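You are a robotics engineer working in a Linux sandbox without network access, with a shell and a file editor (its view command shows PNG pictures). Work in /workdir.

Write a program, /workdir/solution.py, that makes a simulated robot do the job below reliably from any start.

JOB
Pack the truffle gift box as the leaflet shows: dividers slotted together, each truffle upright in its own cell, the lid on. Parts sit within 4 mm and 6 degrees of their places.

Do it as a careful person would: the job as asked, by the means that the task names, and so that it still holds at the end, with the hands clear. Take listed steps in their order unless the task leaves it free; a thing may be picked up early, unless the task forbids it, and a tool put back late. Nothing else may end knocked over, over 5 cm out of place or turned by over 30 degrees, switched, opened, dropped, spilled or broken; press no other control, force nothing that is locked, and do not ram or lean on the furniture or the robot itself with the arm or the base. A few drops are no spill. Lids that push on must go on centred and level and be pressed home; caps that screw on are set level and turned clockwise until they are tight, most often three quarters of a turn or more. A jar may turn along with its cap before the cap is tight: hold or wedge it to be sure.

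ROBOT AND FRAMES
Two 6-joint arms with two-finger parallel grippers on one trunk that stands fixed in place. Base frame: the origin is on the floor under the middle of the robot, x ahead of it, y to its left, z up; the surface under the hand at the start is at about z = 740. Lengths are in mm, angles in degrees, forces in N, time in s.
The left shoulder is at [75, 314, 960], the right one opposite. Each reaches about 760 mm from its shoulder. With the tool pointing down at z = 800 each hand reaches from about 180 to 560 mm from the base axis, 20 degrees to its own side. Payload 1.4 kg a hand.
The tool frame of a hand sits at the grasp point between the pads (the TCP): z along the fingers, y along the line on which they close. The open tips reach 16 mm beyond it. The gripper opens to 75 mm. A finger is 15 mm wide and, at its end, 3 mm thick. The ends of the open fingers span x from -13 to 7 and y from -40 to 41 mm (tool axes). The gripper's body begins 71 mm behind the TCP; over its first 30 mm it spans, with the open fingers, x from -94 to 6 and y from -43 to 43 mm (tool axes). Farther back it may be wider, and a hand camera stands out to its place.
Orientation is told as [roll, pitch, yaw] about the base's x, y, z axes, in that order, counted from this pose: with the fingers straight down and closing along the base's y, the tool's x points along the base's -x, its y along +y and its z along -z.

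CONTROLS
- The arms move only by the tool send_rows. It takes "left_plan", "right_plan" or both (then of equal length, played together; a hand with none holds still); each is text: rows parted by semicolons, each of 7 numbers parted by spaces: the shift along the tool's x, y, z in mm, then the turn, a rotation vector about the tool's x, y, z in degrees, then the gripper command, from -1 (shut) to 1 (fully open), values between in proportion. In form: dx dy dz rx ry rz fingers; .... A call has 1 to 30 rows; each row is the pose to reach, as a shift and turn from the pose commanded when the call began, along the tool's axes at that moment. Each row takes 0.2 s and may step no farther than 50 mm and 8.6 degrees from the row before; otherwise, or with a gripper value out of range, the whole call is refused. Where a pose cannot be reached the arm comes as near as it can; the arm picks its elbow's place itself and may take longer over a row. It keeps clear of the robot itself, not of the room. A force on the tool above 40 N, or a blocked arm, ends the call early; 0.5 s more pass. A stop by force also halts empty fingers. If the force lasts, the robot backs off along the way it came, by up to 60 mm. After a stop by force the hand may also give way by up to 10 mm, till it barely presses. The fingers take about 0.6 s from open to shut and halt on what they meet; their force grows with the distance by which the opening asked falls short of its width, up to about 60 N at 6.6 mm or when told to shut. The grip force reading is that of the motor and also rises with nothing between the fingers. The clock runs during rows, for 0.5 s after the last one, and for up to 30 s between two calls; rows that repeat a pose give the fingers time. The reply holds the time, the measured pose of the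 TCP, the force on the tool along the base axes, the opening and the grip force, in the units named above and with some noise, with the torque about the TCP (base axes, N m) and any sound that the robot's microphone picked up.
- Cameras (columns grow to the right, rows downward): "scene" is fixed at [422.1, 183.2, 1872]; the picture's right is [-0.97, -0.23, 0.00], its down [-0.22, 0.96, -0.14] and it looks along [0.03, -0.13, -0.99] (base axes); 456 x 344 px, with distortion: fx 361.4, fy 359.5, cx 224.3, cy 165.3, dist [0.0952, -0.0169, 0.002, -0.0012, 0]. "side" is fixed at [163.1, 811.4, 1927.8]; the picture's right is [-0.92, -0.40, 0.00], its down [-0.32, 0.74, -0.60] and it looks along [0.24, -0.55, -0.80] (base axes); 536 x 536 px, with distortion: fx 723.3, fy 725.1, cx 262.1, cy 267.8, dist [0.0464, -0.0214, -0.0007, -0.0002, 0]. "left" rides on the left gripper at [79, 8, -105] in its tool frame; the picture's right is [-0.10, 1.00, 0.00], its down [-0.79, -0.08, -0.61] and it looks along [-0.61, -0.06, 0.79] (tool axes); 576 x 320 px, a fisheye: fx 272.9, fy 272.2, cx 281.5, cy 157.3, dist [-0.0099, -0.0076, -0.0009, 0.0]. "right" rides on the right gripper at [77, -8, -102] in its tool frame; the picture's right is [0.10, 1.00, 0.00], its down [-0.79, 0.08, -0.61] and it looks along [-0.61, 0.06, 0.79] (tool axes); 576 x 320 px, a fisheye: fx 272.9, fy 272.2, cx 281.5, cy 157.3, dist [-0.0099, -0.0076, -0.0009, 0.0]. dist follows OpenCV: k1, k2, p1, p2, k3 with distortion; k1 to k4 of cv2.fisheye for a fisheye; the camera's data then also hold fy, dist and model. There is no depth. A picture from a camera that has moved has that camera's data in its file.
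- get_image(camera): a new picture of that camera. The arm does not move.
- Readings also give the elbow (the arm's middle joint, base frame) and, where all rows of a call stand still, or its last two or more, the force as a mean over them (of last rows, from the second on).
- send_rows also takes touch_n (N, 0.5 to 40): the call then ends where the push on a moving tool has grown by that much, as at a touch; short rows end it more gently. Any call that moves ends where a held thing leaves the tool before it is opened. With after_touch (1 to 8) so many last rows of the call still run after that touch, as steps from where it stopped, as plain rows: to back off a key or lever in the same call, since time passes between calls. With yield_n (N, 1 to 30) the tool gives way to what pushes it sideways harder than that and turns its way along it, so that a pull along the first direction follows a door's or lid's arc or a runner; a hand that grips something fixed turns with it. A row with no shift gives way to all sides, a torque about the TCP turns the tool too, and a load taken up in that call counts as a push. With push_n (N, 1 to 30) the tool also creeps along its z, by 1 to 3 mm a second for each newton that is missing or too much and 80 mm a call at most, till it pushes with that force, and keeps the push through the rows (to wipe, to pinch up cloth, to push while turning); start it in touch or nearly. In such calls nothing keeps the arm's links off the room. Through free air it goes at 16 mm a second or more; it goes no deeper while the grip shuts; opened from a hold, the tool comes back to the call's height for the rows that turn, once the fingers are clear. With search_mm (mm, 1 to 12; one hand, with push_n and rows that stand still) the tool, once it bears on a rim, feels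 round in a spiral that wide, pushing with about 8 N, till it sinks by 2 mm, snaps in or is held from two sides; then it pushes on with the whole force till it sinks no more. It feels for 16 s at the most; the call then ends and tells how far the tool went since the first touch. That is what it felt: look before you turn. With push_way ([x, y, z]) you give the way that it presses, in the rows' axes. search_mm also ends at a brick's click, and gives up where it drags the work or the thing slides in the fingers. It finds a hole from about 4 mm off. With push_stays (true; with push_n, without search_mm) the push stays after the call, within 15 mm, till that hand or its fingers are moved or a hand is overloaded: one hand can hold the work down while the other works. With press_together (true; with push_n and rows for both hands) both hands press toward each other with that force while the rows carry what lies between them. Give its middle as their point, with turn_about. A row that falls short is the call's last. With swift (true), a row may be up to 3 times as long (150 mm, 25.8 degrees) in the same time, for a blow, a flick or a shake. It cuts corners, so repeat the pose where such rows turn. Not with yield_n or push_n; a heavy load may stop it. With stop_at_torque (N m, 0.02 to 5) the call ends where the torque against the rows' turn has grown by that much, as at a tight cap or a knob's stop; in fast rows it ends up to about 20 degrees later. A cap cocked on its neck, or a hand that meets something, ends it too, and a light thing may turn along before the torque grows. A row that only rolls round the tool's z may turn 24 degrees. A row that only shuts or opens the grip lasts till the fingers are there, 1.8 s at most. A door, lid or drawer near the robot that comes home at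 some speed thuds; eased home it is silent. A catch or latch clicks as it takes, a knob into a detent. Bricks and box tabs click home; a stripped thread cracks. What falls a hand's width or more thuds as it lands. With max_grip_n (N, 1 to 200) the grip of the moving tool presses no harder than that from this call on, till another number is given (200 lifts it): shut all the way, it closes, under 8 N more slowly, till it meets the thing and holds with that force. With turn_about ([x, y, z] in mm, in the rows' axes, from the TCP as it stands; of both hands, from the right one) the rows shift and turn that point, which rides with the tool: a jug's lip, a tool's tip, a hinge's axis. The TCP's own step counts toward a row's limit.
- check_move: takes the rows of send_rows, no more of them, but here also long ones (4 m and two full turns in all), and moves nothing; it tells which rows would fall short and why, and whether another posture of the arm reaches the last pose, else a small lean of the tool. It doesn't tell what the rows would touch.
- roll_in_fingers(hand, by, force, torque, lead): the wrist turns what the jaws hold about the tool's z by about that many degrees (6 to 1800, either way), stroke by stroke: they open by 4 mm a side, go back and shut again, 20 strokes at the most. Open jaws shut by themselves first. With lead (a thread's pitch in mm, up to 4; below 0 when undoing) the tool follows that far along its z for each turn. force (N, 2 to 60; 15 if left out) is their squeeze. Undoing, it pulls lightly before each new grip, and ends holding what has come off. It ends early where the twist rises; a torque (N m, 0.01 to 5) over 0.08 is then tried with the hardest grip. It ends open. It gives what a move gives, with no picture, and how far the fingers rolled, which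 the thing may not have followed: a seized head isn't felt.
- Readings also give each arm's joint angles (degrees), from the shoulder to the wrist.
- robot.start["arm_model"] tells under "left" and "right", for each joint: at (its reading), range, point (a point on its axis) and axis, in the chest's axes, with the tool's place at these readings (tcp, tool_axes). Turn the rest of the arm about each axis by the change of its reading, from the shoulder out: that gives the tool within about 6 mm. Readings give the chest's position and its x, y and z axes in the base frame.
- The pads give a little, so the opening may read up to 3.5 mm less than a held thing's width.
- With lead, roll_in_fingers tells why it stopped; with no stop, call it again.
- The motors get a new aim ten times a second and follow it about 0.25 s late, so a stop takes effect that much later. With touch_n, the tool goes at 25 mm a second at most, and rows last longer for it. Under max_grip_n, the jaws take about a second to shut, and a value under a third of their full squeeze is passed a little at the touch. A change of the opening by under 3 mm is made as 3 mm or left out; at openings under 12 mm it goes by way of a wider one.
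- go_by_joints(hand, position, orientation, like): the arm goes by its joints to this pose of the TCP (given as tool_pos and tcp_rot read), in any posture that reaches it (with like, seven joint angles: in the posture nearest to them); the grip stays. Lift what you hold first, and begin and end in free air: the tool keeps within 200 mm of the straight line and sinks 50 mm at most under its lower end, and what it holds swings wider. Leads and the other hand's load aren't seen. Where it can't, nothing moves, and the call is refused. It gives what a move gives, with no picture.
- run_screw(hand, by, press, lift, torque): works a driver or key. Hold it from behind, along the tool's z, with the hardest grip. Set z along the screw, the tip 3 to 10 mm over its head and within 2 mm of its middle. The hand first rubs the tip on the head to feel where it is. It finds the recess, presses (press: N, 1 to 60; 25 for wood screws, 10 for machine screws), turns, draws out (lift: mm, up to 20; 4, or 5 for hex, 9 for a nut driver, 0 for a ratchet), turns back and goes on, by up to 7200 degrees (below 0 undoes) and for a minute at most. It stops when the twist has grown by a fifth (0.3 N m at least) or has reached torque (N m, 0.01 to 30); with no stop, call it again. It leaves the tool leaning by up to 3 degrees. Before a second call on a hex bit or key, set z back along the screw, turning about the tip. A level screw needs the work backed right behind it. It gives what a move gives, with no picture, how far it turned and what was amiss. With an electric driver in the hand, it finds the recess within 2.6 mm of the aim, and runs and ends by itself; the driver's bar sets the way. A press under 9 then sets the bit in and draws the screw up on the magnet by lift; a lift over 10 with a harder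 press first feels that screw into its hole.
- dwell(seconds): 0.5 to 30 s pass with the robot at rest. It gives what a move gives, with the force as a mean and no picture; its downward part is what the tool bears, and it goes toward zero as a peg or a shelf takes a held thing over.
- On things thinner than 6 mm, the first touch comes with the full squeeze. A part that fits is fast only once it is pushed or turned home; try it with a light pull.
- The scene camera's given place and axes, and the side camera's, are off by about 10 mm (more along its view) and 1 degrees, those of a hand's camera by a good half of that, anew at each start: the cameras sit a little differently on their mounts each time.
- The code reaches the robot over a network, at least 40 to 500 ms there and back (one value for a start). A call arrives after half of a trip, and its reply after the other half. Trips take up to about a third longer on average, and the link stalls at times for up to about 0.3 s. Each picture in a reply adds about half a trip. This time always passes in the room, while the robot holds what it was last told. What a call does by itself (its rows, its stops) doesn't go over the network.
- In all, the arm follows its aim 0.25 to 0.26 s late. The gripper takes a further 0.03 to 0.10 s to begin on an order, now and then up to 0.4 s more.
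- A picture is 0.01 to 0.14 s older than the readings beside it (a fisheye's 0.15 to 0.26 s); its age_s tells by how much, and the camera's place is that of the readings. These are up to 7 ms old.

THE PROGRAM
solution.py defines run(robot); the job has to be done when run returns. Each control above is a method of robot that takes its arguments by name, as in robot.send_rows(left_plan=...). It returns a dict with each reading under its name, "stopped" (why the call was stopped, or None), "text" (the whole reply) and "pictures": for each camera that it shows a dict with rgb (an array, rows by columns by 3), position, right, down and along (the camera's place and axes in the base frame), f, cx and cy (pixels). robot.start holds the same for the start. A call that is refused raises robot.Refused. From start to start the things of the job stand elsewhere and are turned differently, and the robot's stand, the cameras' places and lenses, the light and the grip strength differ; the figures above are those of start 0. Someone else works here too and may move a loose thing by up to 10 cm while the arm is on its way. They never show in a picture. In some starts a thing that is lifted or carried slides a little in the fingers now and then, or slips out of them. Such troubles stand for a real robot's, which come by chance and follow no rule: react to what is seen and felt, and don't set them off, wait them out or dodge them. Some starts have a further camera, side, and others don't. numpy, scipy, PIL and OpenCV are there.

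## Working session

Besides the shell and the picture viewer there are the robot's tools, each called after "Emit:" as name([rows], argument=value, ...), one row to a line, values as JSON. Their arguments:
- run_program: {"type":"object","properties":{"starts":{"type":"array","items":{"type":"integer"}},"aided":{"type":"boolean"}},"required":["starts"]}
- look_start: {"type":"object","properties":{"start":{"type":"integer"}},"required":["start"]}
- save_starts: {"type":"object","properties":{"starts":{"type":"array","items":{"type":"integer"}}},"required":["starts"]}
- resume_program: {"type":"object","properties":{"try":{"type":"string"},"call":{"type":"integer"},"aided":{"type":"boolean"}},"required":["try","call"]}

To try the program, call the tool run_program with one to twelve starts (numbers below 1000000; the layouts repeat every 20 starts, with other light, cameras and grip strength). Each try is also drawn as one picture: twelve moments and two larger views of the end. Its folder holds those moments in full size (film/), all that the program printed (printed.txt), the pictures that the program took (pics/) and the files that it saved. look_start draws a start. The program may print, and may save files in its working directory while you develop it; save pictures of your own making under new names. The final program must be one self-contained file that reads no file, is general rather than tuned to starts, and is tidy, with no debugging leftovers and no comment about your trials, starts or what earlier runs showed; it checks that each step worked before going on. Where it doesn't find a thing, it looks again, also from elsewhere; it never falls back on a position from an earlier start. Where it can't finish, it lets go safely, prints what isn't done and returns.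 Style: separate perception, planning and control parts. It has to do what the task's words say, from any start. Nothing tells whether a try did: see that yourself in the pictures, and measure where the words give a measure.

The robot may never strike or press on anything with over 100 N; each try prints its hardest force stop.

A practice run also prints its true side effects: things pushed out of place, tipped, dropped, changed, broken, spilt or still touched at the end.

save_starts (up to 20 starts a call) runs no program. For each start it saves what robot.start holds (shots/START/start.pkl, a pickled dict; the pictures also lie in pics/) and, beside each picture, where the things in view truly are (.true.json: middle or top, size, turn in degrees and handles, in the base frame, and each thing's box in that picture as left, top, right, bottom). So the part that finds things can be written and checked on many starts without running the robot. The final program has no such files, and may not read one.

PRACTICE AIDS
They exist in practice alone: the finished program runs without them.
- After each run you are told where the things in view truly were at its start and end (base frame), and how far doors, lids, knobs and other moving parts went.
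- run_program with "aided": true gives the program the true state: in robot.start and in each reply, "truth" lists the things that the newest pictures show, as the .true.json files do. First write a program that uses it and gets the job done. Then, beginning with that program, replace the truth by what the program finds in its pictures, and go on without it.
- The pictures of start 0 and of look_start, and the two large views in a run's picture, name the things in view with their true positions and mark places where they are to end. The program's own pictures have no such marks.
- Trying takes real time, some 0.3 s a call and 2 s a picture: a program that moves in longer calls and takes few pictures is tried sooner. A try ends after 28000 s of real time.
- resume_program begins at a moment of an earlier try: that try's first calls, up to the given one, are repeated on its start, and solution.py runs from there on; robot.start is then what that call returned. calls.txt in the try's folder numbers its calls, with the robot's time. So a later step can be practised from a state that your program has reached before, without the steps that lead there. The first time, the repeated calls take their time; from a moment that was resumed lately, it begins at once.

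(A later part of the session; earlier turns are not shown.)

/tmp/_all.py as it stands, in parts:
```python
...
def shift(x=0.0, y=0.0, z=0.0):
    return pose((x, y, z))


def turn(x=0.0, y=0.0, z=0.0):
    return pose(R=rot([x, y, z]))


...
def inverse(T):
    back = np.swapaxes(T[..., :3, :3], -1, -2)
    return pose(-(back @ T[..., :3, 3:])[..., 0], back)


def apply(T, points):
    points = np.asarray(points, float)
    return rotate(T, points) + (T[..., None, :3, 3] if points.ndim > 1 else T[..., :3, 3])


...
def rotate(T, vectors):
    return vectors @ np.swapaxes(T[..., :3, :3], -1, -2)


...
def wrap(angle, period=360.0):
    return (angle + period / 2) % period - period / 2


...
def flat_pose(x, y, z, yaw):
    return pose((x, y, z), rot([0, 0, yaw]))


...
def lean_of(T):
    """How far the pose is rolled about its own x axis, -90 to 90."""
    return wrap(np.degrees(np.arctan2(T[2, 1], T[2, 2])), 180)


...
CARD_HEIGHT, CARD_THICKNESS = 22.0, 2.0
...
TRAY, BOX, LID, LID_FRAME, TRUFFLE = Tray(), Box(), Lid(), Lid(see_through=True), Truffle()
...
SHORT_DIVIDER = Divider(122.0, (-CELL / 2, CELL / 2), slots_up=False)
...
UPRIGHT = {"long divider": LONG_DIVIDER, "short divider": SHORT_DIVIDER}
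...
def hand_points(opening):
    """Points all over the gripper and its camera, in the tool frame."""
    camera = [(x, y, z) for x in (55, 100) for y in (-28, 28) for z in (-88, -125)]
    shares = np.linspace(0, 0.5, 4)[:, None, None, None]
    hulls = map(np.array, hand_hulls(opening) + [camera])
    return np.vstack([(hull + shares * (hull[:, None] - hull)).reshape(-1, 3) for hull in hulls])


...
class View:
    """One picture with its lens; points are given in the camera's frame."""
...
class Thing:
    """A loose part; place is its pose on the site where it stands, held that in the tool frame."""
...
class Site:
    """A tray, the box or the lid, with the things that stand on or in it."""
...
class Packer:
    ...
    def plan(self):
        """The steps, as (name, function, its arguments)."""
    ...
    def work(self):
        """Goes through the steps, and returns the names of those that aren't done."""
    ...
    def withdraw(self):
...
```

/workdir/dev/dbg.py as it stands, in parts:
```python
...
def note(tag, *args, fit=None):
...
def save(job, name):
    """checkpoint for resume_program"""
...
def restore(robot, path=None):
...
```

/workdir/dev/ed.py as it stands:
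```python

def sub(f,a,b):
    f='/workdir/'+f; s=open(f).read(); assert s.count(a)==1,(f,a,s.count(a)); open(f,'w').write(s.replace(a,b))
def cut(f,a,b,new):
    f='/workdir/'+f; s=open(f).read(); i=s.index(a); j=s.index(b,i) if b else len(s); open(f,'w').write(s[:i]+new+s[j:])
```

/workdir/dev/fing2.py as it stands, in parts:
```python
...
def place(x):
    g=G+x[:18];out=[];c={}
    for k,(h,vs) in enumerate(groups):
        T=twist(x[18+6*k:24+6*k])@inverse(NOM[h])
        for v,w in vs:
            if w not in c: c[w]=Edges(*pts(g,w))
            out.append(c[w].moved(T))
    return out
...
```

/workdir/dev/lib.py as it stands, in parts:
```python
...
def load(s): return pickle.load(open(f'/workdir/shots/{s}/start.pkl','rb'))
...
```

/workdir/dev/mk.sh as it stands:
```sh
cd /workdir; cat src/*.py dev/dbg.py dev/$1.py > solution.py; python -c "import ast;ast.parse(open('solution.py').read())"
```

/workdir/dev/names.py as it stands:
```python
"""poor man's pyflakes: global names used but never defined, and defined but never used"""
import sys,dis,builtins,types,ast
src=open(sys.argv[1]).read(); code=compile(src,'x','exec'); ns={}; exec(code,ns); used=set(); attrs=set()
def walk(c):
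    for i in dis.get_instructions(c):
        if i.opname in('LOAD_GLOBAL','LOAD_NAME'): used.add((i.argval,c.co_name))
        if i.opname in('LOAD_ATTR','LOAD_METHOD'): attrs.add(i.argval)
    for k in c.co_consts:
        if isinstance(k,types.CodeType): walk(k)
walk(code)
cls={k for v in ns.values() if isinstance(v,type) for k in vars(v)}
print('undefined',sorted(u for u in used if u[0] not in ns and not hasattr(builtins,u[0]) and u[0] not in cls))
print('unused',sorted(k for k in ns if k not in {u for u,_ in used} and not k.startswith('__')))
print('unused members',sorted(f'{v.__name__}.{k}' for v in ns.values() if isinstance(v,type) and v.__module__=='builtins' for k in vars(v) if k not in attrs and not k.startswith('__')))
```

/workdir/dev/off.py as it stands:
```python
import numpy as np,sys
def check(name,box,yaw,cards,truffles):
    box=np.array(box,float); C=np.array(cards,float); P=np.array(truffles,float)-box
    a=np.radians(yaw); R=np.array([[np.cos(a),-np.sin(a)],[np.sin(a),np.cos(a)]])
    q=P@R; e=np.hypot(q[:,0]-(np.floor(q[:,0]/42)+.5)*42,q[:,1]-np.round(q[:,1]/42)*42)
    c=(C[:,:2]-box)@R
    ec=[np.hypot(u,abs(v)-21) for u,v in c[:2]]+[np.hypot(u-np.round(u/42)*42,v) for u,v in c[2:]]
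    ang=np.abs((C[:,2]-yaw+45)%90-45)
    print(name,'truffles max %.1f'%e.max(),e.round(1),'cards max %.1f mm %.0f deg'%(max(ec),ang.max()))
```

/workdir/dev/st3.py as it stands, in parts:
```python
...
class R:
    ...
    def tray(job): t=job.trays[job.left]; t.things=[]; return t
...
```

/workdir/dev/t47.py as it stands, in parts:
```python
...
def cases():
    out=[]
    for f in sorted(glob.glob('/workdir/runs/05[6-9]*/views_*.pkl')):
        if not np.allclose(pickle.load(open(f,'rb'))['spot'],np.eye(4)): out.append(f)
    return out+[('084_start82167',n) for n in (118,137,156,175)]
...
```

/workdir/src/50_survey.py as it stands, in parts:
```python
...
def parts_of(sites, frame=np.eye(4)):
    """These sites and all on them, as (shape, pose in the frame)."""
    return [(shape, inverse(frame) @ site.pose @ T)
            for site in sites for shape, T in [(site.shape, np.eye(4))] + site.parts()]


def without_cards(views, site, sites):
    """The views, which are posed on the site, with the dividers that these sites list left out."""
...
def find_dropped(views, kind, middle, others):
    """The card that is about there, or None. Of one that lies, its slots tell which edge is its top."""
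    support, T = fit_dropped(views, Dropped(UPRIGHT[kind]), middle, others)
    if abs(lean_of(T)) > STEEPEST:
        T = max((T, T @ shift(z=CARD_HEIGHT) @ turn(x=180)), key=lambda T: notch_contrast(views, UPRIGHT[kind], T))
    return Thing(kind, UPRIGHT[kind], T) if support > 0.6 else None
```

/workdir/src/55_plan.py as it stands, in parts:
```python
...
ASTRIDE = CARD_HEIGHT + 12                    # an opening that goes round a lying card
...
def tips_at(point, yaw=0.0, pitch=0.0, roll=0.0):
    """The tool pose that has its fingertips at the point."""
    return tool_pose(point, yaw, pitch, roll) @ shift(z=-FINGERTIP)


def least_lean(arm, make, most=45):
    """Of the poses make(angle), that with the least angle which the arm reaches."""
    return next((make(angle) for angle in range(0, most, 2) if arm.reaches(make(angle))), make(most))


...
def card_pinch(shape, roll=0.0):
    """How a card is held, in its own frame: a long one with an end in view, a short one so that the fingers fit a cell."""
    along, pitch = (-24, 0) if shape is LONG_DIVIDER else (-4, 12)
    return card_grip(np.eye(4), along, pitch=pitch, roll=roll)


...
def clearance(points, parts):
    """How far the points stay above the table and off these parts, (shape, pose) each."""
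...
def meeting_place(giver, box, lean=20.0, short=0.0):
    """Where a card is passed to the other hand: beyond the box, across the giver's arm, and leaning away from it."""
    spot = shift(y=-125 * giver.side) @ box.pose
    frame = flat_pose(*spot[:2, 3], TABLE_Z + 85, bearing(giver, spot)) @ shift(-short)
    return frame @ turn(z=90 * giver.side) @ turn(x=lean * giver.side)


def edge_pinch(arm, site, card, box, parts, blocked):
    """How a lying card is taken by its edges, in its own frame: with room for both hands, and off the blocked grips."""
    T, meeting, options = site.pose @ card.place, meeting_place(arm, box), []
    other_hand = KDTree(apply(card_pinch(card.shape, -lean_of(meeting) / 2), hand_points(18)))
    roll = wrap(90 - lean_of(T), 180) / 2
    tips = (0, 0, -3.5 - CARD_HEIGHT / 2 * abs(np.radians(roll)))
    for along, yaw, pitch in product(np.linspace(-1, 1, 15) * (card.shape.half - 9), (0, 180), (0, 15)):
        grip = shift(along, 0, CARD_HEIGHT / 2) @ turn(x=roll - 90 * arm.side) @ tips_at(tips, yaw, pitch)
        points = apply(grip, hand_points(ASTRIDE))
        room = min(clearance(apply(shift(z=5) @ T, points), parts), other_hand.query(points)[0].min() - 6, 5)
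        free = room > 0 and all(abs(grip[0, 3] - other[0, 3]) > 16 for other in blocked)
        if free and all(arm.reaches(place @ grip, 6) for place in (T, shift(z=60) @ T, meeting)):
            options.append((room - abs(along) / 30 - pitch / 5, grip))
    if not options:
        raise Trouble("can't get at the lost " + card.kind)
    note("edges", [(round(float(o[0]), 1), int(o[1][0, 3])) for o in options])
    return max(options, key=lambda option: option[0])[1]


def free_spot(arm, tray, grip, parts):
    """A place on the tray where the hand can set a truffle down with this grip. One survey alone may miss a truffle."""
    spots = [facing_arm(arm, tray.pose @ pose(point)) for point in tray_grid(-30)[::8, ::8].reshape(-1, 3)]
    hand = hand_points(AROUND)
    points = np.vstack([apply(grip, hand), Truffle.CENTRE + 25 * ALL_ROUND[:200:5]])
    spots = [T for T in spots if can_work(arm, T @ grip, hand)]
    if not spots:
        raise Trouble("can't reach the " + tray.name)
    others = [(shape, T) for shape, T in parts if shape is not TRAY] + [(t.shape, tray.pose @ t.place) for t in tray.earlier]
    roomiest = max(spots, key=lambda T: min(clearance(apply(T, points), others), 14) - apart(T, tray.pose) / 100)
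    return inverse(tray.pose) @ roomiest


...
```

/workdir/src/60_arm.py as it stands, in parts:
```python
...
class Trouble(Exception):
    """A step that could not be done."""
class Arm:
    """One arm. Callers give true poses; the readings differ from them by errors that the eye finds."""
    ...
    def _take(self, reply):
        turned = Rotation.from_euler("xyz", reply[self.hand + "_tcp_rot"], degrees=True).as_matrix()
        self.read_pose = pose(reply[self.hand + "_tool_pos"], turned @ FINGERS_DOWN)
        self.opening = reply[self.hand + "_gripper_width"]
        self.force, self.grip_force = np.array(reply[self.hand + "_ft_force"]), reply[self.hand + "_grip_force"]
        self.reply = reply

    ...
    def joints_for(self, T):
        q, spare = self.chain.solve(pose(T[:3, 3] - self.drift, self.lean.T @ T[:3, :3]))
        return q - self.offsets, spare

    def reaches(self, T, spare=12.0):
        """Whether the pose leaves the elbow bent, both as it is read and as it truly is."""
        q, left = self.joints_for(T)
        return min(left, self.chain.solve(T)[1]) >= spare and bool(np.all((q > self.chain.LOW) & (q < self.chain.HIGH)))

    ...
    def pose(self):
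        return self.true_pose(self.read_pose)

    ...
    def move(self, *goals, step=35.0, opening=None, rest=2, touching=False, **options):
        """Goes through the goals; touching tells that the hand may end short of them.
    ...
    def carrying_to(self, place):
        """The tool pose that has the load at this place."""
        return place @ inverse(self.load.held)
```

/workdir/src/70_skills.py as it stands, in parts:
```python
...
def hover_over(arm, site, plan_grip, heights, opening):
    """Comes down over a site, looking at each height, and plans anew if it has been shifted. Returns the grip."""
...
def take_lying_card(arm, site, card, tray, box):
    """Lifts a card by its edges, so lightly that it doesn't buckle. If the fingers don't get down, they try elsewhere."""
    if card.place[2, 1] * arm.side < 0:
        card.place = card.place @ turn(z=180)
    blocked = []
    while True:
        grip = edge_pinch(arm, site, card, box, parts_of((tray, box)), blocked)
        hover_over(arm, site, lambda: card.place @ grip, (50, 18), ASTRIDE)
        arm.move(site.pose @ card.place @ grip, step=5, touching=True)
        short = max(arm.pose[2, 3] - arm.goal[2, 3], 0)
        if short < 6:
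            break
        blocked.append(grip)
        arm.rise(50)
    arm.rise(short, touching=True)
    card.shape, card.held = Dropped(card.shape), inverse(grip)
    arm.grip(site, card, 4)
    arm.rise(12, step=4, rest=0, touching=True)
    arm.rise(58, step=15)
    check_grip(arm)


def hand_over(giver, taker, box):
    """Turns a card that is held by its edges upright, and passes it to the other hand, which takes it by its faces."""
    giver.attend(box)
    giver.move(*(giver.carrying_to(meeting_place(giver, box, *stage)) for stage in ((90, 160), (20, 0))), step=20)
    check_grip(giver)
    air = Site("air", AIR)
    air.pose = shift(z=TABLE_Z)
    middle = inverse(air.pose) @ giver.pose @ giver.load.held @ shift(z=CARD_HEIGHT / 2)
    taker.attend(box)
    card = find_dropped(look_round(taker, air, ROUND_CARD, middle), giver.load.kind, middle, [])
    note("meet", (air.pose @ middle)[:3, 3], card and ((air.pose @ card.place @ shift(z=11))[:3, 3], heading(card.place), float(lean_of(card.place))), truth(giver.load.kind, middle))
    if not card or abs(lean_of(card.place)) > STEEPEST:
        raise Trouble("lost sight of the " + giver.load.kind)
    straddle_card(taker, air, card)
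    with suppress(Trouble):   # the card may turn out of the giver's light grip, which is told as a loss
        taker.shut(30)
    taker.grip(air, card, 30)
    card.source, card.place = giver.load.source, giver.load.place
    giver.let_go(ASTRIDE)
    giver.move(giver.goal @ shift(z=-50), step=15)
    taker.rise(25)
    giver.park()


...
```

```bash
cd /workdir && python - <<'E'
exec(open('/workdir/dev/ed.py').read())
cut('src/55_plan.py','def edge_pinch','def free_spot','''def edge_pinch(arm, site, card, box, parts, blocked):
    """How a lying card is taken by its edges, with room for both hands and off the blocked grips.

    Returns the grip, in the card's frame, and the opening. The hand stays level, so that both tips reach the ground.
    """
    T, meeting, options = site.pose @ card.place, meeting_place(arm, box), []
    other_hand = KDTree(apply(card_pinch(card.shape, -lean_of(meeting) / 2), hand_points(18)))
    roll = wrap(90 - lean_of(T), 180)
    tips = (0, 0, -3.5 - CARD_HEIGHT / 2 * abs(np.sin(np.radians(roll))))
    stations = np.linspace(-1, 1, 15) * (card.shape.half - 9)
    for along, yaw, pitch, narrower in product(stations, (0, 180), (0, 15), (0, 6)):
        grip = shift(along, 0, CARD_HEIGHT / 2) @ turn(x=roll - 90 * arm.side) @ tips_at(tips, yaw, pitch)
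        points = apply(grip, hand_points(ASTRIDE - narrower))
        room = min(clearance(apply(shift(z=5) @ T, points), parts), other_hand.query(points)[0].min() - 6, 5)
        free = room > 0 and all(abs(grip[0, 3] - other[0, 3]) > 16 for other in blocked)
        if free and all(arm.reaches(place @ grip, 6) for place in (T, shift(z=60) @ T, meeting)):
            options.append((room - abs(along) / 30 - pitch / 5 - narrower / 2, grip, ASTRIDE - narrower))
    if not options:
        raise Trouble("can't get at the lost " + card.kind)
    note("edges", sorted([(round(float(o[0]), 1), int(o[1][0, 3]), o[2]) for o in options])[::-1][:5])
    return max(options, key=lambda option: option[0])[1:]


''')
sub('src/70_skills.py','''        grip = edge_pinch(arm, site, card, box, parts_of((tray, box)), blocked)
        hover_over(arm, site, lambda: card.place @ grip, (50, 18), ASTRIDE)
''','''        grip, opening = edge_pinch(arm, site, card, box, parts_of((tray, box)), blocked)
        hover_over(arm, site, lambda: card.place @ grip, (50, 18), opening)
''')
E
cat > dev/e33.py <<'E'


def main(robot):
    """resumes a practice drop of run 088 (or later) and places that one card"""
    import glob
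    for notes in sorted(glob.glob('/workdir/runs/*/notes.txt'), reverse=True):
        L = open(notes).read().split('\n'); k = next((k for k, l in enumerate(L) if 'practice drop' in l), None)
        if k is None: continue
        n = int(L[k].split()[0]); calls = open(notes[:-9] + 'calls.txt').read().split('\n')
        if any(c.split()[:1] == [str(n)] and abs(float(c.split()[1]) - robot.start['t']) < 0.11 for c in calls): break
    cp = [l.split()[3] for l in L[:k] if ' checkpoint ' in l][-1]; done = sum(' step ' in l for l in L[:k]) - 1
    job = restore(robot, notes[:-9] + 'cp_%s.pkl' % cp); job.troubled = True; job.steps = job.plan()[done:done + 1]; kind = job.steps[0][2]
    for arm in job.arms:
        arm._take(robot.start); arm.aim = arm.read_pose; arm.asked_opening = arm.opening
    arm = job.left if kind[0] == 'l' else job.right; tray = job.trays[arm]
    card = Thing(kind, UPRIGHT[kind], np.eye(4)); card.source = tray
    left = eval(open(notes[:-9] + 'printed.txt').read().split('] [')[1].split('\n')[0].join(['[', '']))
    cards = [Thing(kind, UPRIGHT[kind], inverse(tray.pose) @ flat_pose(x, y, z - 11, yaw)) for x, y, z, yaw, tilt in left if z == 759 and tilt == 0 and y * arm.side > 260]
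    job.taken = arm, card, [t for t in tray.things if t.kind != kind] + cards
    job.TRIES = 3
    print('undone', job.work(), len(cards)); job.withdraw()
E
sh dev/mk.sh e33; grep "practice drop" runs/088_start420[013]/notes.txt | cut -c1-60
```

```text
runs/088_start4200/notes.txt: 160  335 TROUBLE place a short
runs/088_start4201/notes.txt: 150  320 TROUBLE place a short
runs/088_start4203/notes.txt: 202  408 TROUBLE place a short
```

Emit:
resume_program(try="088_start4203", call=202, aided=true)

```text
start 4203: the program ran to its end; ended at 504 s after 67 calls; force stops 0; side effects: none; picture: runs/089_start4203/film.png
truly, at the start (base frame, mm): gift box middle [548.0, 41.0, 759.0], turned -105.0 degrees; long divider middle [658.0, 350.0, 759.0], turned -90.0 degrees; long divider middle [698.0, 350.0, 759.0], turned -90.0 degrees; short divider middle [448.0, -275.0, 759.0], turned -90.0 degrees; short divider middle [483.0, -275.0, 759.0], turned -90.0 degrees; short divider middle [518.0, -275.0, 759.0], turned -90.0 degrees; carob truffle middle [468.0, 437.0, 763.0], turned -90.0 degrees; carob truffle middle [468.0, 379.0, 763.0], turned -90.0 degrees; carob truffle middle [468.0, 321.0, 763.0], turned -90.0 degrees; carob truffle middle [468.0, 263.0, 763.0], turned -90.0 degrees; coconut truffle middle [528.0, 437.0, 763.0], turned -90.0 degrees; coconut truffle middle [528.0, 379.0, 763.0], turned -90.0 degrees; coconut truffle middle [528.0, 321.0, 763.0], turned -90.0 degrees; coconut truffle middle [528.0, 263.0, 763.0], turned -90.0 degrees; raspberry truffle middle [588.0, 437.0, 763.0], turned -90.0 degrees; raspberry truffle middle [588.0, 379.0, 763.0], turned -90.0 degrees
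truly, at the end (base frame, mm): gift box middle [402.0, 13.0, 759.0], turned -89.0 degrees; long divider middle [380.0, 13.0, 756.0], turned -89.0 degrees; long divider middle [423.0, 13.0, 756.0], turned -89.0 degrees; short divider middle [402.0, 13.0, 756.0], turned -179.0 degrees; short divider middle [495.0, -266.0, 755.0], turned -90.0 degrees; short divider middle [518.0, -275.0, 759.0], turned -90.0 degrees; carob truffle middle [333.0, 436.0, 763.0], turned -93.0 degrees; carob truffle middle [331.0, 378.0, 763.0], turned -93.0 degrees; carob truffle middle [328.0, 320.0, 763.0], turned -92.0 degrees; carob truffle middle [326.0, 262.0, 763.0], turned -92.0 degrees; coconut truffle middle [393.0, 433.0, 763.0], turned -93.0 degrees; coconut truffle middle [390.0, 375.0, 763.0], turned -93.0 degrees; coconut truffle middle [388.0, 317.0, 763.0], turned -92.0 degrees; coconut truffle middle [386.0, 259.0, 763.0], turned -92.0 degrees; raspberry truffle middle [453.0, 430.0, 763.0], turned -93.0 degrees; raspberry truffle middle [450.0, 372.0, 763.0], turned -93.0 degrees
resumed /workdir/runs/088_start4203/cp_01.pkl
Trouble (place a short divider): can't get at the lost short divider
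Trouble (place a short divider): can't get at the lost short divider
Trouble (place a short divider): can't get at the lost short divider
undone ['place a short divider'] 1
```

Emit:
resume_program(try="088_start4200", call=160, aided=true)

```text
start 4200: the program ran to its end; ended at 417 s after 67 calls; force stops 0; side effects: none; picture: runs/090_start4200/film.png
truly, at the start (base frame, mm): gift box middle [569.0, -40.0, 759.0], turned -92.0 degrees; long divider middle [658.0, 350.0, 759.0], turned -90.0 degrees; long divider middle [698.0, 350.0, 759.0], turned -90.0 degrees; short divider middle [448.0, -275.0, 759.0], turned -90.0 degrees; short divider middle [483.0, -275.0, 759.0], turned -90.0 degrees; short divider middle [518.0, -275.0, 759.0], turned -90.0 degrees; carob truffle middle [468.0, 437.0, 763.0], turned -90.0 degrees; carob truffle middle [468.0, 379.0, 763.0], turned -90.0 degrees; carob truffle middle [468.0, 321.0, 763.0], turned -90.0 degrees; carob truffle middle [468.0, 263.0, 763.0], turned -90.0 degrees; coconut truffle middle [528.0, 437.0, 763.0], turned -90.0 degrees; coconut truffle middle [528.0, 379.0, 763.0], turned -90.0 degrees; coconut truffle middle [528.0, 321.0, 763.0], turned -90.0 degrees; coconut truffle middle [528.0, 263.0, 763.0], turned -90.0 degrees; raspberry truffle middle [588.0, 437.0, 763.0], turned -90.0 degrees; raspberry truffle middle [588.0, 379.0, 763.0], turned -90.0 degrees
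truly, at the end (base frame, mm): gift box middle [406.0, 21.0, 759.0], turned -87.0 degrees; long divider middle [428.0, 21.0, 756.0], turned -88.0 degrees; long divider middle [385.0, 19.0, 756.0], turned -87.0 degrees; short divider middle [413.0, -172.0, 745.0], turned -103.0 degrees; short divider middle [483.0, -275.0, 759.0], turned -90.0 degrees; short divider middle [518.0, -275.0, 759.0], turned -90.0 degrees; carob truffle middle [348.0, 438.0, 763.0], turned -92.0 degrees; carob truffle middle [347.0, 380.0, 763.0], turned -92.0 degrees; carob truffle middle [345.0, 322.0, 763.0], turned -91.0 degrees; carob truffle middle [344.0, 264.0, 763.0], turned -91.0 degrees; coconut truffle middle [408.0, 437.0, 763.0], turned -92.0 degrees; coconut truffle middle [407.0, 379.0, 763.0], turned -92.0 degrees; coconut truffle middle [405.0, 321.0, 763.0], turned -91.0 degrees; coconut truffle middle [404.0, 263.0, 763.0], turned -91.0 degrees; raspberry truffle middle [468.0, 435.0, 763.0], turned -92.0 degrees; raspberry truffle middle [466.0, 377.0, 763.0], turned -92.0 degrees
resumed /workdir/runs/088_start4200/cp_02.pkl
Trouble (place a short divider): can't get at the lost short divider
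Trouble (place a short divider): can't get at the lost short divider
Trouble (place a short divider): can't get at the lost short divider
undone ['place a short divider'] 2
```

Emit:
resume_program(try="088_start4201", call=150, aided=true)

```text
start 4201: the program ran to its end; ended at 403 s after 67 calls; force stops 0; side effects: none; picture: runs/091_start4201/film.png
truly, at the start (base frame, mm): gift box middle [564.0, -2.0, 759.0], turned -119.0 degrees; long divider middle [658.0, 350.0, 759.0], turned -90.0 degrees; long divider middle [698.0, 350.0, 759.0], turned -90.0 degrees; short divider middle [448.0, -275.0, 759.0], turned -90.0 degrees; short divider middle [483.0, -275.0, 759.0], turned -90.0 degrees; short divider middle [518.0, -275.0, 759.0], turned -90.0 degrees; carob truffle middle [468.0, 437.0, 763.0], turned -90.0 degrees; carob truffle middle [468.0, 379.0, 763.0], turned -90.0 degrees; carob truffle middle [468.0, 321.0, 763.0], turned -90.0 degrees; carob truffle middle [468.0, 263.0, 763.0], turned -90.0 degrees; coconut truffle middle [528.0, 437.0, 763.0], turned -90.0 degrees; coconut truffle middle [528.0, 379.0, 763.0], turned -90.0 degrees; coconut truffle middle [528.0, 321.0, 763.0], turned -90.0 degrees; coconut truffle middle [528.0, 263.0, 763.0], turned -90.0 degrees; raspberry truffle middle [588.0, 437.0, 763.0], turned -90.0 degrees; raspberry truffle middle [588.0, 379.0, 763.0], turned -90.0 degrees
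truly, at the end (base frame, mm): gift box middle [403.0, 11.0, 759.0], turned -89.0 degrees; long divider middle [382.0, 11.0, 756.0], turned -89.0 degrees; long divider middle [425.0, 11.0, 756.0], turned -89.0 degrees; short divider middle [415.0, -163.0, 746.0], turned -107.0 degrees; short divider middle [483.0, -275.0, 759.0], turned -90.0 degrees; short divider middle [518.0, -275.0, 759.0], turned -90.0 degrees; carob truffle middle [333.0, 436.0, 763.0], turned -92.0 degrees; carob truffle middle [332.0, 378.0, 763.0], turned -91.0 degrees; carob truffle middle [330.0, 320.0, 763.0], turned -91.0 degrees; carob truffle middle [329.0, 262.0, 763.0], turned -91.0 degrees; coconut truffle middle [393.0, 435.0, 763.0], turned -92.0 degrees; coconut truffle middle [392.0, 377.0, 763.0], turned -91.0 degrees; coconut truffle middle [390.0, 319.0, 763.0], turned -91.0 degrees; coconut truffle middle [389.0, 261.0, 763.0], turned -91.0 degrees; raspberry truffle middle [453.0, 433.0, 763.0], turned -92.0 degrees; raspberry truffle middle [451.0, 375.0, 763.0], turned -91.0 degrees
resumed /workdir/runs/088_start4201/cp_02.pkl
Trouble (place a short divider): can't get at the lost short divider
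Trouble (place a short divider): can't get at the lost short divider
Trouble (place a short divider): can't get at the lost short divider
undone ['place a short divider'] 2
```

```bash
cd /workdir; cat > dev/t48.py <<'E'
exec(open('/workdir/dev/lib.py').read())
class R: start=load(0)
Eye=lambda *a:None
arm=Arm(R,'right')
box=Site('box',BOX); box.pose=flat_pose(405,13,740,90)
CASES={}
for s in (4203,4200,4201):
    for f in sorted(glob.glob(f'/workdir/runs/088_start{s}/views_*.pkl')):
        d=pickle.load(open(f,'rb'))
        if not np.allclose(d['spot'],np.eye(4)): break
    views=[]
    for v in d['views']:
        w=View.__new__(View); w.__dict__.update(v); w._responses={}; views.append(w)
    tray=Site('t',TRAY); tray.pose=d['pose']
    tray.things=[Thing('short divider',SHORT_DIVIDER,inverse(tray.pose)@flat_pose(x-2,-275,748,90)) for x in ((518,) if s==4203 else (483,518))]
    card=find_dropped(without_cards(views,tray,(tray,)),'short divider',d['spot'],parts_of((tray,box),tray.pose))
    if card.place[2,1]*arm.side<0: card.place=card.place@turn(z=180)
    CASES[s]=(tray.pose,card.place,[t.place for t in tray.things])
    T=tray.pose@card.place; meeting=meeting_place(arm,box); parts=parts_of((tray,box))
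    other=KDTree(apply(card_pinch(card.shape,-lean_of(meeting)/2),hand_points(18)))
    print(s,'lean %.0f'%lean_of(T),'top axis',T[:3,2],'meeting lean',lean_of(meeting))
    for share in (0.5,1):
      roll=wrap(90-lean_of(T),180)*share; tips=(0,0,-3.5-11*abs(np.sin(np.radians(roll))))
      for along,yaw in product((-52,-30,30,52),(0,180)):
        grip=shift(along,0,11)@turn(x=roll-90*arm.side)@tips_at(tips,yaw,0)
        pts=apply(grip,hand_points(28))
        print('  ',share,along,yaw,'clear %.1f other %.1f'%(clearance(apply(shift(z=5)@T,pts),parts),other.query(pts)[0].min()-6),[int(arm.reaches(p@grip,6)) for p in (T,shift(z=60)@T,meeting)],'toolz',(T@grip)[:3,2], arm.joints_for(meeting@grip)[0].round()[3:])
pickle.dump(CASES,open('/tmp/cases.pkl','wb'))
E
python dev/t48.py
```

```text
4203 lean 59 top axis [ 0.85 -0.01 -0.52] meeting lean -20.0
   0.5 -52 0 clear -0.4 other 6.1 [1, 1, 0] toolz [-0.27  0.01 -0.96] [-250.   -1.  -90.]
   0.5 -52 180 clear -0.4 other 26.4 [1, 0, 1] toolz [-0.27  0.01 -0.96] [-248.  -14.   89.]
   0.5 -30 0 clear -0.6 other -5.6 [1, 1, 0] toolz [-0.27  0.01 -0.96] [-250.    2.  -90.]
   0.5 -30 180 clear -0.4 other 5.1 [1, 0, 1] toolz [-0.27  0.01 -0.96] [-249.  -11.   89.]
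   0.5 30 0 clear -0.9 other 3.8 [1, 1, 1] toolz [-0.27  0.01 -0.96] [-249.   11.  -89.]
   0.5 30 180 clear -0.9 other -4.7 [1, 1, 0] toolz [-0.27  0.01 -0.96] [-250.   -2.   90.]
   0.5 52 0 clear -0.9 other 23.1 [1, 1, 1] toolz [-0.27  0.01 -0.96] [-248.   14.  -89.]
   0.5 52 180 clear -0.9 other 6.4 [1, 1, 0] toolz [-0.27  0.01 -0.96] [-250.    1.   90.]
   1 -52 0 clear 1.9 other 8.9 [1, 1, 0] toolz [ 0.  0. -1.] [-271.   -1.  -90.]
   1 -52 180 clear 1.9 other 26.7 [1, 1, 0] toolz [ 0.  0. -1.] [-269.  -14.   93.]
   1 -30 0 clear 2.1 other -5.3 [1, 1, 0] toolz [ 0.  0. -1.] [-271.    2.  -90.]
   1 -30 180 clear 1.9 other 5.5 [1, 1, 0] toolz [ 0.  0. -1.] [-270.  -10.   92.]
   1 30 0 clear 2.4 other 5.0 [1, 1, 0] toolz [ 0.  0. -1.] [-270.   10.  -92.]
   1 30 180 clear 2.4 other -4.3 [1, 1, 0] toolz [ 0.  0. -1.] [-271.   -2.   90.]
   1 52 0 clear 2.4 other 24.2 [1, 1, 0] toolz [ 0.  0. -1.] [-269.   14.  -93.]
   1 52 180 clear 2.4 other 9.7 [1, 1, 0] toolz [ 0.  0. -1.] [-271.    1.   90.]
4200 lean 67 top axis [-0.9   0.19 -0.4 ] meeting lean -20.0
   0.5 -52 0 clear 2.2 other 5.3 [1, 1, 1] toolz [ 0.2  -0.04 -0.98] [-244.   -1.  -90.]
   0.5 -52 180 clear 2.2 other 26.2 [1, 1, 1] toolz [ 0.2  -0.04 -0.98] [-241.  -14.   88.]
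   0.5 -30 0 clear 2.1 other -5.7 [1, 1, 1] toolz [ 0.2  -0.04 -0.98] [-244.    2.  -90.]
   0.5 -30 180 clear 2.1 other 4.9 [1, 1, 1] toolz [ 0.2  -0.04 -0.98] [-242.  -11.   88.]
   0.5 30 0 clear 0.9 other 3.3 [1, 1, 1] toolz [ 0.2  -0.04 -0.98] [-242.   11.  -88.]
   0.5 30 180 clear 0.9 other -5.1 [0, 0, 1] toolz [ 0.2  -0.04 -0.98] [-244.   -2.   90.]
   0.5 52 0 clear 2.0 other 22.4 [1, 1, 1] toolz [ 0.2  -0.04 -0.98] [-241.   14.  -88.]
   0.5 52 180 clear 2.0 other 5.4 [0, 0, 1] toolz [ 0.2  -0.04 -0.98] [-244.    1.   90.]
   1 -52 0 clear 3.4 other 7.6 [1, 1, 0] toolz [-0. -0. -1.] [-261.   -1.  -90.]
   1 -52 180 clear 3.4 other 26.6 [1, 1, 0] toolz [-0. -0. -1.] [-259.  -14.   91.]
   1 -30 0 clear 2.6 other -5.5 [1, 1, 0] toolz [-0. -0. -1.] [-261.    2.  -90.]
   1 -30 180 clear 3.3 other 5.3 [1, 1, 0] toolz [-0. -0. -1.] [-260.  -11.   91.]
   1 30 0 clear -2.1 other 4.8 [1, 1, 0] toolz [-0. -0. -1.] [-260.   11.  -91.]
   1 30 180 clear -3.0 other -4.2 [0, 0, 0] toolz [-0. -0. -1.] [-261.   -2.   90.]
   1 52 0 clear 3.2 other 23.9 [1, 1, 0] toolz [-0. -0. -1.] [-259.   14.  -91.]
   1 52 180 clear 3.2 other 8.0 [0, 0, 0] toolz [-0. -0. -1.] [-261.    1.   90.]
4201 lean 63 top axis [-0.85  0.27 -0.46] meeting lean -20.0
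   0.5 -52 0 clear 0.4 other 5.6 [1, 1, 1] toolz [ 0.22 -0.07 -0.97] [-247.   -1.  -90.]
   0.5 -52 180 clear 0.4 other 26.3 [0, 0, 1] toolz [ 0.22 -0.07 -0.97] [-244.  -14.   88.]
   0.5 -30 0 clear 0.3 other -5.8 [1, 1, 1] toolz [ 0.22 -0.07 -0.97] [-247.    2.  -90.]
   0.5 -30 180 clear 0.3 other 5.0 [0, 0, 1] toolz [ 0.22 -0.07 -0.97] [-245.  -11.   89.]
   0.5 30 0 clear 0.2 other 3.5 [1, 1, 1] toolz [ 0.22 -0.07 -0.97] [-245.   11.  -89.]
   0.5 30 180 clear 0.2 other -5.0 [0, 0, 1] toolz [ 0.22 -0.07 -0.97] [-247.   -2.   90.]
   0.5 52 0 clear -1.8 other 22.7 [1, 1, 1] toolz [ 0.22 -0.07 -0.97] [-244.   14.  -88.]
   0.5 52 180 clear 0.1 other 5.8 [0, 0, 1] toolz [ 0.22 -0.07 -0.97] [-247.    1.   90.]
   1 -52 0 clear 1.7 other 8.2 [1, 1, 0] toolz [-0. -0. -1.] [-266.   -1.  -90.]
   1 -52 180 clear 1.7 other 26.6 [0, 0, 0] toolz [-0. -0. -1.] [-264.  -14.   92.]
   1 -30 0 clear 1.7 other -5.8 [1, 1, 0] toolz [-0. -0. -1.] [-266.    2.  -90.]
   1 -30 180 clear 1.7 other 5.4 [0, 0, 0] toolz [-0. -0. -1.] [-265.  -11.   91.]
   1 30 0 clear 1.6 other 4.9 [1, 1, 0] toolz [-0. -0. -1.] [-265.   11.  -91.]
   1 30 180 clear 0.7 other -4.3 [0, 0, 0] toolz [-0. -0. -1.] [-266.   -2.   90.]
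   1 52 0 clear -2.4 other 24.1 [1, 1, 0] toolz [-0. -0. -1.] [-264.   14.  -92.]
   1 52 180 clear 1.5 other 8.7 [0, 0, 0] toolz [-0. -0. -1.] [-266.    1.   90.]
```

```bash
cd /workdir && cp old/final_080.py solution.py && python dev/names.py solution.py
```

```text
undefined []
unused ['run']
unused members []
```

Emit:
run_program(starts=[9000])

```text
start 9000: the program ran to its end; ended at 1361 s after 928 calls; force stops 0; side effects: none; picture: runs/092_start9000/film.png
truly, at the start (base frame, mm): gift box middle [569.0, -40.0, 759.0], turned -92.0 degrees; long divider middle [658.0, 350.0, 759.0], turned -90.0 degrees; long divider middle [698.0, 350.0, 759.0], turned -90.0 degrees; short divider middle [448.0, -275.0, 759.0], turned -90.0 degrees; short divider middle [483.0, -275.0, 759.0], turned -90.0 degrees; short divider middle [518.0, -275.0, 759.0], turned -90.0 degrees; carob truffle middle [468.0, 437.0, 763.0], turned -90.0 degrees; carob truffle middle [468.0, 379.0, 763.0], turned -90.0 degrees; carob truffle middle [468.0, 321.0, 763.0], turned -90.0 degrees; carob truffle middle [468.0, 263.0, 763.0], turned -90.0 degrees; coconut truffle middle [528.0, 437.0, 763.0], turned -90.0 degrees; coconut truffle middle [528.0, 379.0, 763.0], turned -90.0 degrees; coconut truffle middle [528.0, 321.0, 763.0], turned -90.0 degrees; coconut truffle middle [528.0, 263.0, 763.0], turned -90.0 degrees; raspberry truffle middle [588.0, 437.0, 763.0], turned -90.0 degrees; raspberry truffle middle [588.0, 379.0, 763.0], turned -90.0 degrees
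truly, at the end (base frame, mm): gift box middle [411.0, 21.0, 759.0], turned -88.0 degrees; long divider middle [433.0, 21.0, 756.0], turned -88.0 degrees; long divider middle [390.0, 19.0, 756.0], turned -88.0 degrees; short divider middle [412.0, 20.0, 756.0], turned -178.0 degrees; short divider middle [413.0, -23.0, 756.0], turned -178.0 degrees; short divider middle [410.0, 62.0, 756.0], turned -177.0 degrees; carob truffle middle [367.0, 81.0, 760.0], turned -114.0 degrees; carob truffle middle [372.0, -45.0, 760.0], turned -103.0 degrees; carob truffle middle [453.0, 87.0, 760.0], turned -102.0 degrees; carob truffle middle [455.0, -40.0, 760.0], turned -78.0 degrees; coconut truffle middle [371.0, 40.0, 760.0], turned -108.0 degrees; coconut truffle middle [455.0, -1.0, 760.0], turned -106.0 degrees; coconut truffle middle [409.0, 82.0, 760.0], turned 174.0 degrees; coconut truffle middle [414.0, -43.0, 760.0], turned -175.0 degrees; raspberry truffle middle [372.0, -4.0, 760.0], turned -102.0 degrees; raspberry truffle middle [452.0, 45.0, 760.0], turned -103.0 degrees
Trouble (put the lid on): the lid didn't stay on
Truffles have shifted under the lid.
Trouble (check the truffles): a truffle stays off its place
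```

```bash
cd /workdir && python - <<'E'
exec(open('dev/off.py').read())
check('9000',(411,21),-88,[(433,21,-88),(390,19,-88),(412,20,-178),(413,-23,-178),(410,62,-177)],[(367,81),(372,-45),(453,87),(455,-40),(371,40),(455,-1),(409,82),(414,-43),(372,-4),(452,45)])
E
python - <<'E'
import glob
from PIL import Image, ImageDraw
r='/workdir/runs/092_start9000'
fs=sorted(glob.glob(r+'/pics/*_*.png'),key=lambda p:int(p.split('/')[-1].split('_')[0]))
sc=[k for k,f in enumerate(fs) if 'scene' in f]; print([fs[k].split('/')[-1] for k in sc],len(fs))
k=sc[2]; sel=[f for f in fs[k-7:k+7]]+fs[-2:]
W=Image.new('RGB',(460*4,256*4))
for k,f in enumerate(sel[:16]):
    i=Image.open(f); i=(i.rotate(180) if 'scene' not in f else i).resize((460,256)); ImageDraw.Draw(i).text((4,4),f.split('/')[-1],fill='yellow',font_size=16); W.paste(i,(460*(k%4),256*(k//4)))
W.save('/tmp/a.png')
E
```

```text
9000 truffles max 3.4 [1.5 1.8 2.7 0.5 2.8 2.8 2.  1.3 3.4 1.6] cards max 2.1 mm 1 deg
['000_scene.png', '020_scene.png', '692_scene.png', '936_scene.png'] 304
```

View /tmp/a.png

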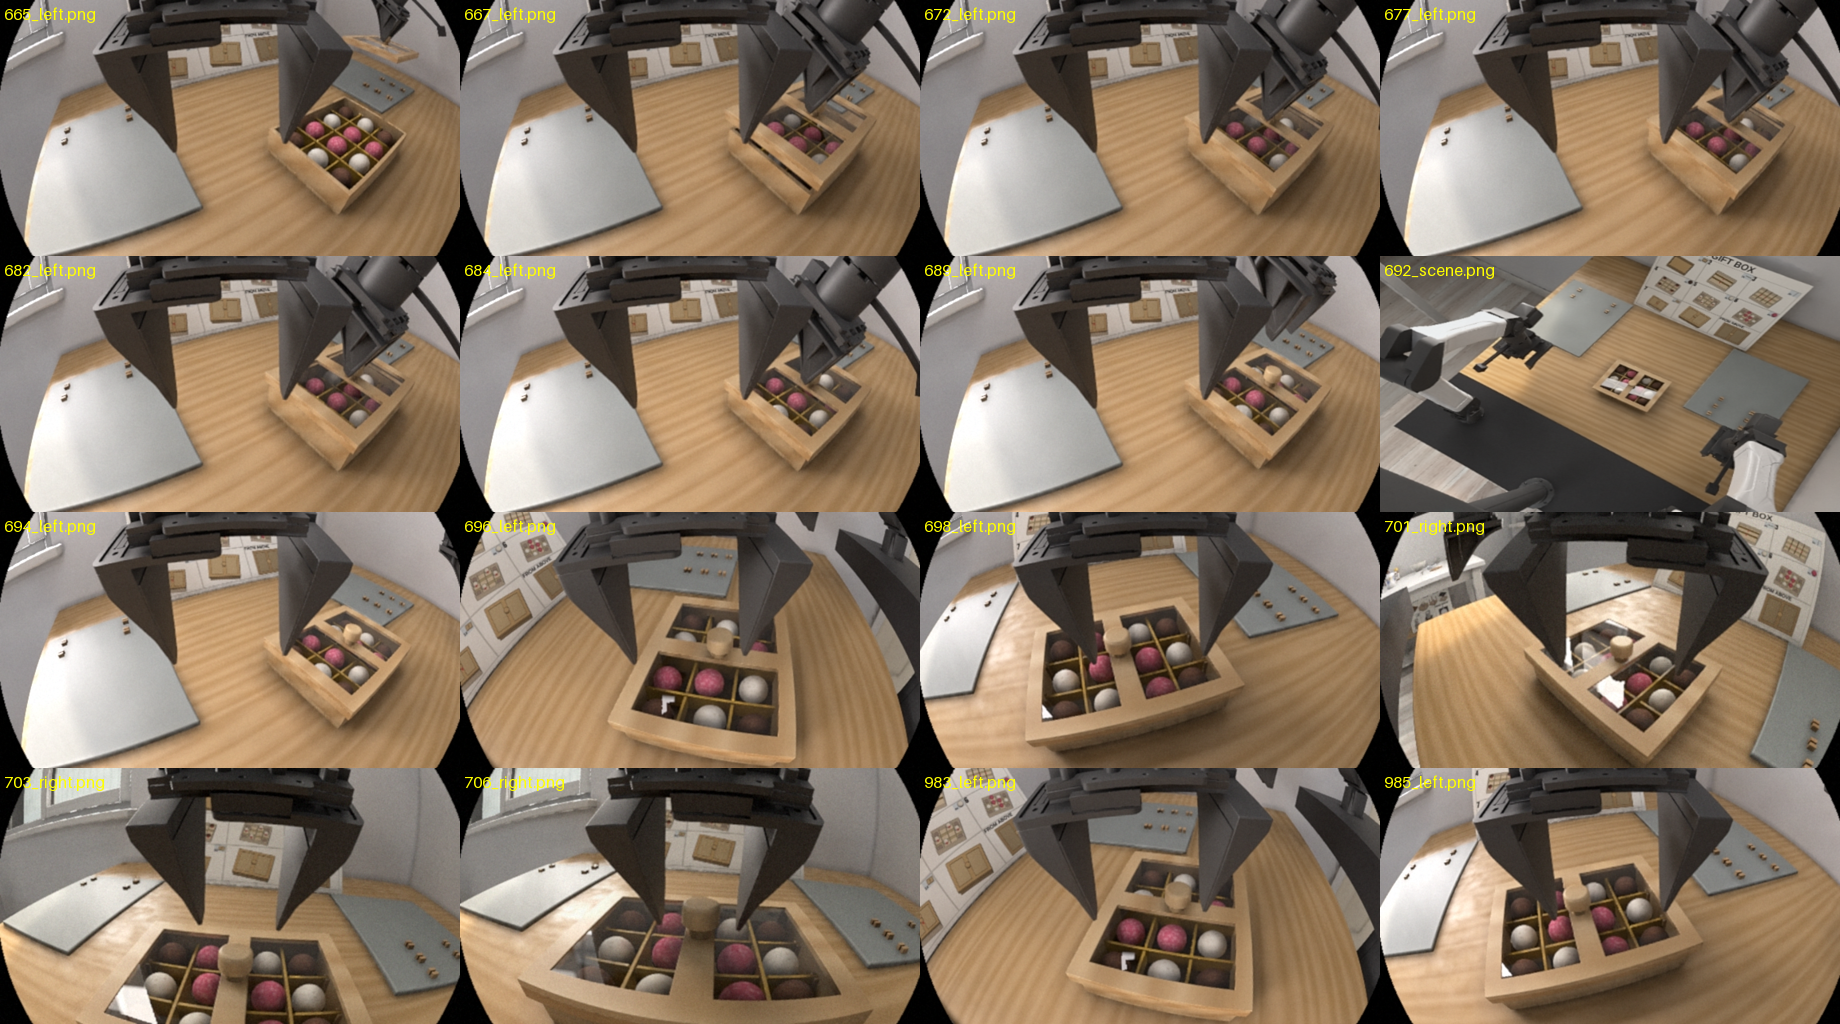

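```bash
cd /workdir && python - <<'E'
exec(open('/workdir/dev/ed.py').read())
sub('src/55_plan.py','''def edge_pinch(arm, site, card, box, parts, blocked):''','''def meeting_pose(giver, box, grip):
    """The tool pose that has the card there, as nearly upright as the wrist allows with this grip."""
    return least_lean(giver, lambda more: meeting_place(giver, box, 20 + more) @ grip, 26)


def edge_pinch(arm, site, card, box, parts, blocked):''')
sub('src/55_plan.py','''    T, meeting, options = site.pose @ card.place, meeting_place(arm, box), []
    other_hand = KDTree(apply(card_pinch(card.shape, -lean_of(meeting) / 2), hand_points(18)))
''','''    T, options = site.pose @ card.place, []
    other_hand = KDTree(apply(card_pinch(card.shape, -lean_of(meeting_place(arm, box)) / 2), hand_points(18)))
''')
sub('src/55_plan.py','''        if free and all(arm.reaches(place @ grip, 6) for place in (T, shift(z=60) @ T, meeting)):
''','''        if free and all(arm.reaches(tool, 6) for tool in (T @ grip, shift(z=60) @ T @ grip, meeting_pose(arm, box, grip))):
''')
sub('src/70_skills.py','''    giver.move(*(giver.carrying_to(meeting_place(giver, box, *stage)) for stage in ((90, 160), (20, 0))), step=20)
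''','''    grip = inverse(giver.load.held)
    giver.move(meeting_place(giver, box, 90, 160) @ grip, meeting_pose(giver, box, grip), step=20)
''')
E
cat > dev/t49.py <<'E'
exec(open('/workdir/dev/lib.py').read())
import time
class R: start=load(0)
Eye=lambda *a:None
arm=Arm(R,'right'); box=Site('box',BOX); box.pose=flat_pose(405,13,740,90)
for s,(P,place,others) in pickle.load(open('/tmp/cases.pkl','rb')).items():
    tray=Site('t',TRAY); tray.pose=P; tray.things=[Thing('short divider',SHORT_DIVIDER,T) for T in others]
    t=time.time(); grip,opening=edge_pinch(arm,tray,Thing('short divider',SHORT_DIVIDER,place),box,parts_of((tray,box)),[])
    M=meeting_pose(arm,box,grip); F=meeting_place(arm,box,90,160)@grip
    print(s,grip[0,3].round(),opening,'lean %.0f'%lean_of(M@inverse(grip)),arm.joints_for(M)[0].round(),arm.joints_for(F)[0].round(),'low %.0f'%apply(M,hand_points(22))[:,2].min(),'%.1fs'%(time.time()-t))
E
python dev/t49.py; sh dev/mk.sh e33
```

```text
4203 30.0 28.0 lean -36 [  41.   59.  103. -247.   11.  -89.] [  39.   19.  114. -164.    7.  -79.] low 794 1.8s
4200 37.0 34.0 lean -28 [  40.   59.  103. -248.   12.  -89.] [  38.   22.  105. -150.    5.  -78.] low 795 1.8s
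4201 30.0 34.0 lean -32 [  41.   59.  103. -247.   11.  -89.] [  39.   20.  110. -156.    6.  -79.] low 795 1.9s
```

Emit:
resume_program(try="088_start4203", call=202, aided=true)

```text
start 4203: the program ran to its end; ended at 506 s after 81 calls; force stops 0; side effects: none; picture: runs/093_start4203/film.png
truly, at the start (base frame, mm): gift box middle [548.0, 41.0, 759.0], turned -105.0 degrees; long divider middle [658.0, 350.0, 759.0], turned -90.0 degrees; long divider middle [698.0, 350.0, 759.0], turned -90.0 degrees; short divider middle [448.0, -275.0, 759.0], turned -90.0 degrees; short divider middle [483.0, -275.0, 759.0], turned -90.0 degrees; short divider middle [518.0, -275.0, 759.0], turned -90.0 degrees; carob truffle middle [468.0, 437.0, 763.0], turned -90.0 degrees; carob truffle middle [468.0, 379.0, 763.0], turned -90.0 degrees; carob truffle middle [468.0, 321.0, 763.0], turned -90.0 degrees; carob truffle middle [468.0, 263.0, 763.0], turned -90.0 degrees; coconut truffle middle [528.0, 437.0, 763.0], turned -90.0 degrees; coconut truffle middle [528.0, 379.0, 763.0], turned -90.0 degrees; coconut truffle middle [528.0, 321.0, 763.0], turned -90.0 degrees; coconut truffle middle [528.0, 263.0, 763.0], turned -90.0 degrees; raspberry truffle middle [588.0, 437.0, 763.0], turned -90.0 degrees; raspberry truffle middle [588.0, 379.0, 763.0], turned -90.0 degrees
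truly, at the end (base frame, mm): gift box middle [402.0, 13.0, 759.0], turned -89.0 degrees; long divider middle [381.0, 12.0, 756.0], turned -89.0 degrees; long divider middle [423.0, 13.0, 756.0], turned -89.0 degrees; short divider middle [402.0, 13.0, 756.0], turned -179.0 degrees; short divider middle [402.0, 56.0, 756.0], turned 2.0 degrees; short divider middle [518.0, -275.0, 759.0], turned -90.0 degrees; carob truffle middle [333.0, 436.0, 763.0], turned -93.0 degrees; carob truffle middle [331.0, 378.0, 763.0], turned -93.0 degrees; carob truffle middle [328.0, 320.0, 763.0], turned -92.0 degrees; carob truffle middle [326.0, 262.0, 763.0], turned -92.0 degrees; coconut truffle middle [393.0, 433.0, 763.0], turned -93.0 degrees; coconut truffle middle [390.0, 375.0, 763.0], turned -93.0 degrees; coconut truffle middle [388.0, 317.0, 763.0], turned -92.0 degrees; coconut truffle middle [386.0, 259.0, 763.0], turned -92.0 degrees; raspberry truffle middle [453.0, 430.0, 763.0], turned -93.0 degrees; raspberry truffle middle [450.0, 372.0, 763.0], turned -93.0 degrees
resumed /workdir/runs/088_start4203/cp_01.pkl
undone [] 1
```

Emit:
resume_program(try="088_start4200", call=160, aided=true)

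```text
start 4200: the program ran to its end; ended at 436 s after 88 calls; force stops 0; side effects: none; picture: runs/094_start4200/film.png
truly, at the start (base frame, mm): gift box middle [569.0, -40.0, 759.0], turned -92.0 degrees; long divider middle [658.0, 350.0, 759.0], turned -90.0 degrees; long divider middle [698.0, 350.0, 759.0], turned -90.0 degrees; short divider middle [448.0, -275.0, 759.0], turned -90.0 degrees; short divider middle [483.0, -275.0, 759.0], turned -90.0 degrees; short divider middle [518.0, -275.0, 759.0], turned -90.0 degrees; carob truffle middle [468.0, 437.0, 763.0], turned -90.0 degrees; carob truffle middle [468.0, 379.0, 763.0], turned -90.0 degrees; carob truffle middle [468.0, 321.0, 763.0], turned -90.0 degrees; carob truffle middle [468.0, 263.0, 763.0], turned -90.0 degrees; coconut truffle middle [528.0, 437.0, 763.0], turned -90.0 degrees; coconut truffle middle [528.0, 379.0, 763.0], turned -90.0 degrees; coconut truffle middle [528.0, 321.0, 763.0], turned -90.0 degrees; coconut truffle middle [528.0, 263.0, 763.0], turned -90.0 degrees; raspberry truffle middle [588.0, 437.0, 763.0], turned -90.0 degrees; raspberry truffle middle [588.0, 379.0, 763.0], turned -90.0 degrees
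truly, at the end (base frame, mm): gift box middle [407.0, 21.0, 759.0], turned -87.0 degrees; long divider middle [428.0, 21.0, 756.0], turned -88.0 degrees; long divider middle [385.0, 19.0, 756.0], turned -88.0 degrees; short divider middle [407.0, 20.0, 756.0], turned -178.0 degrees; short divider middle [483.0, -275.0, 759.0], turned -90.0 degrees; short divider middle [518.0, -275.0, 759.0], turned -90.0 degrees; carob truffle middle [348.0, 438.0, 763.0], turned -92.0 degrees; carob truffle middle [347.0, 380.0, 763.0], turned -92.0 degrees; carob truffle middle [345.0, 322.0, 763.0], turned -91.0 degrees; carob truffle middle [344.0, 264.0, 763.0], turned -91.0 degrees; coconut truffle middle [408.0, 437.0, 763.0], turned -92.0 degrees; coconut truffle middle [407.0, 379.0, 763.0], turned -92.0 degrees; coconut truffle middle [405.0, 321.0, 763.0], turned -91.0 degrees; coconut truffle middle [404.0, 263.0, 763.0], turned -91.0 degrees; raspberry truffle middle [468.0, 435.0, 763.0], turned -92.0 degrees; raspberry truffle middle [466.0, 377.0, 763.0], turned -92.0 degrees
resumed /workdir/runs/088_start4200/cp_02.pkl
Trouble (place a short divider): the right arm doesn't get there
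undone [] 2
```

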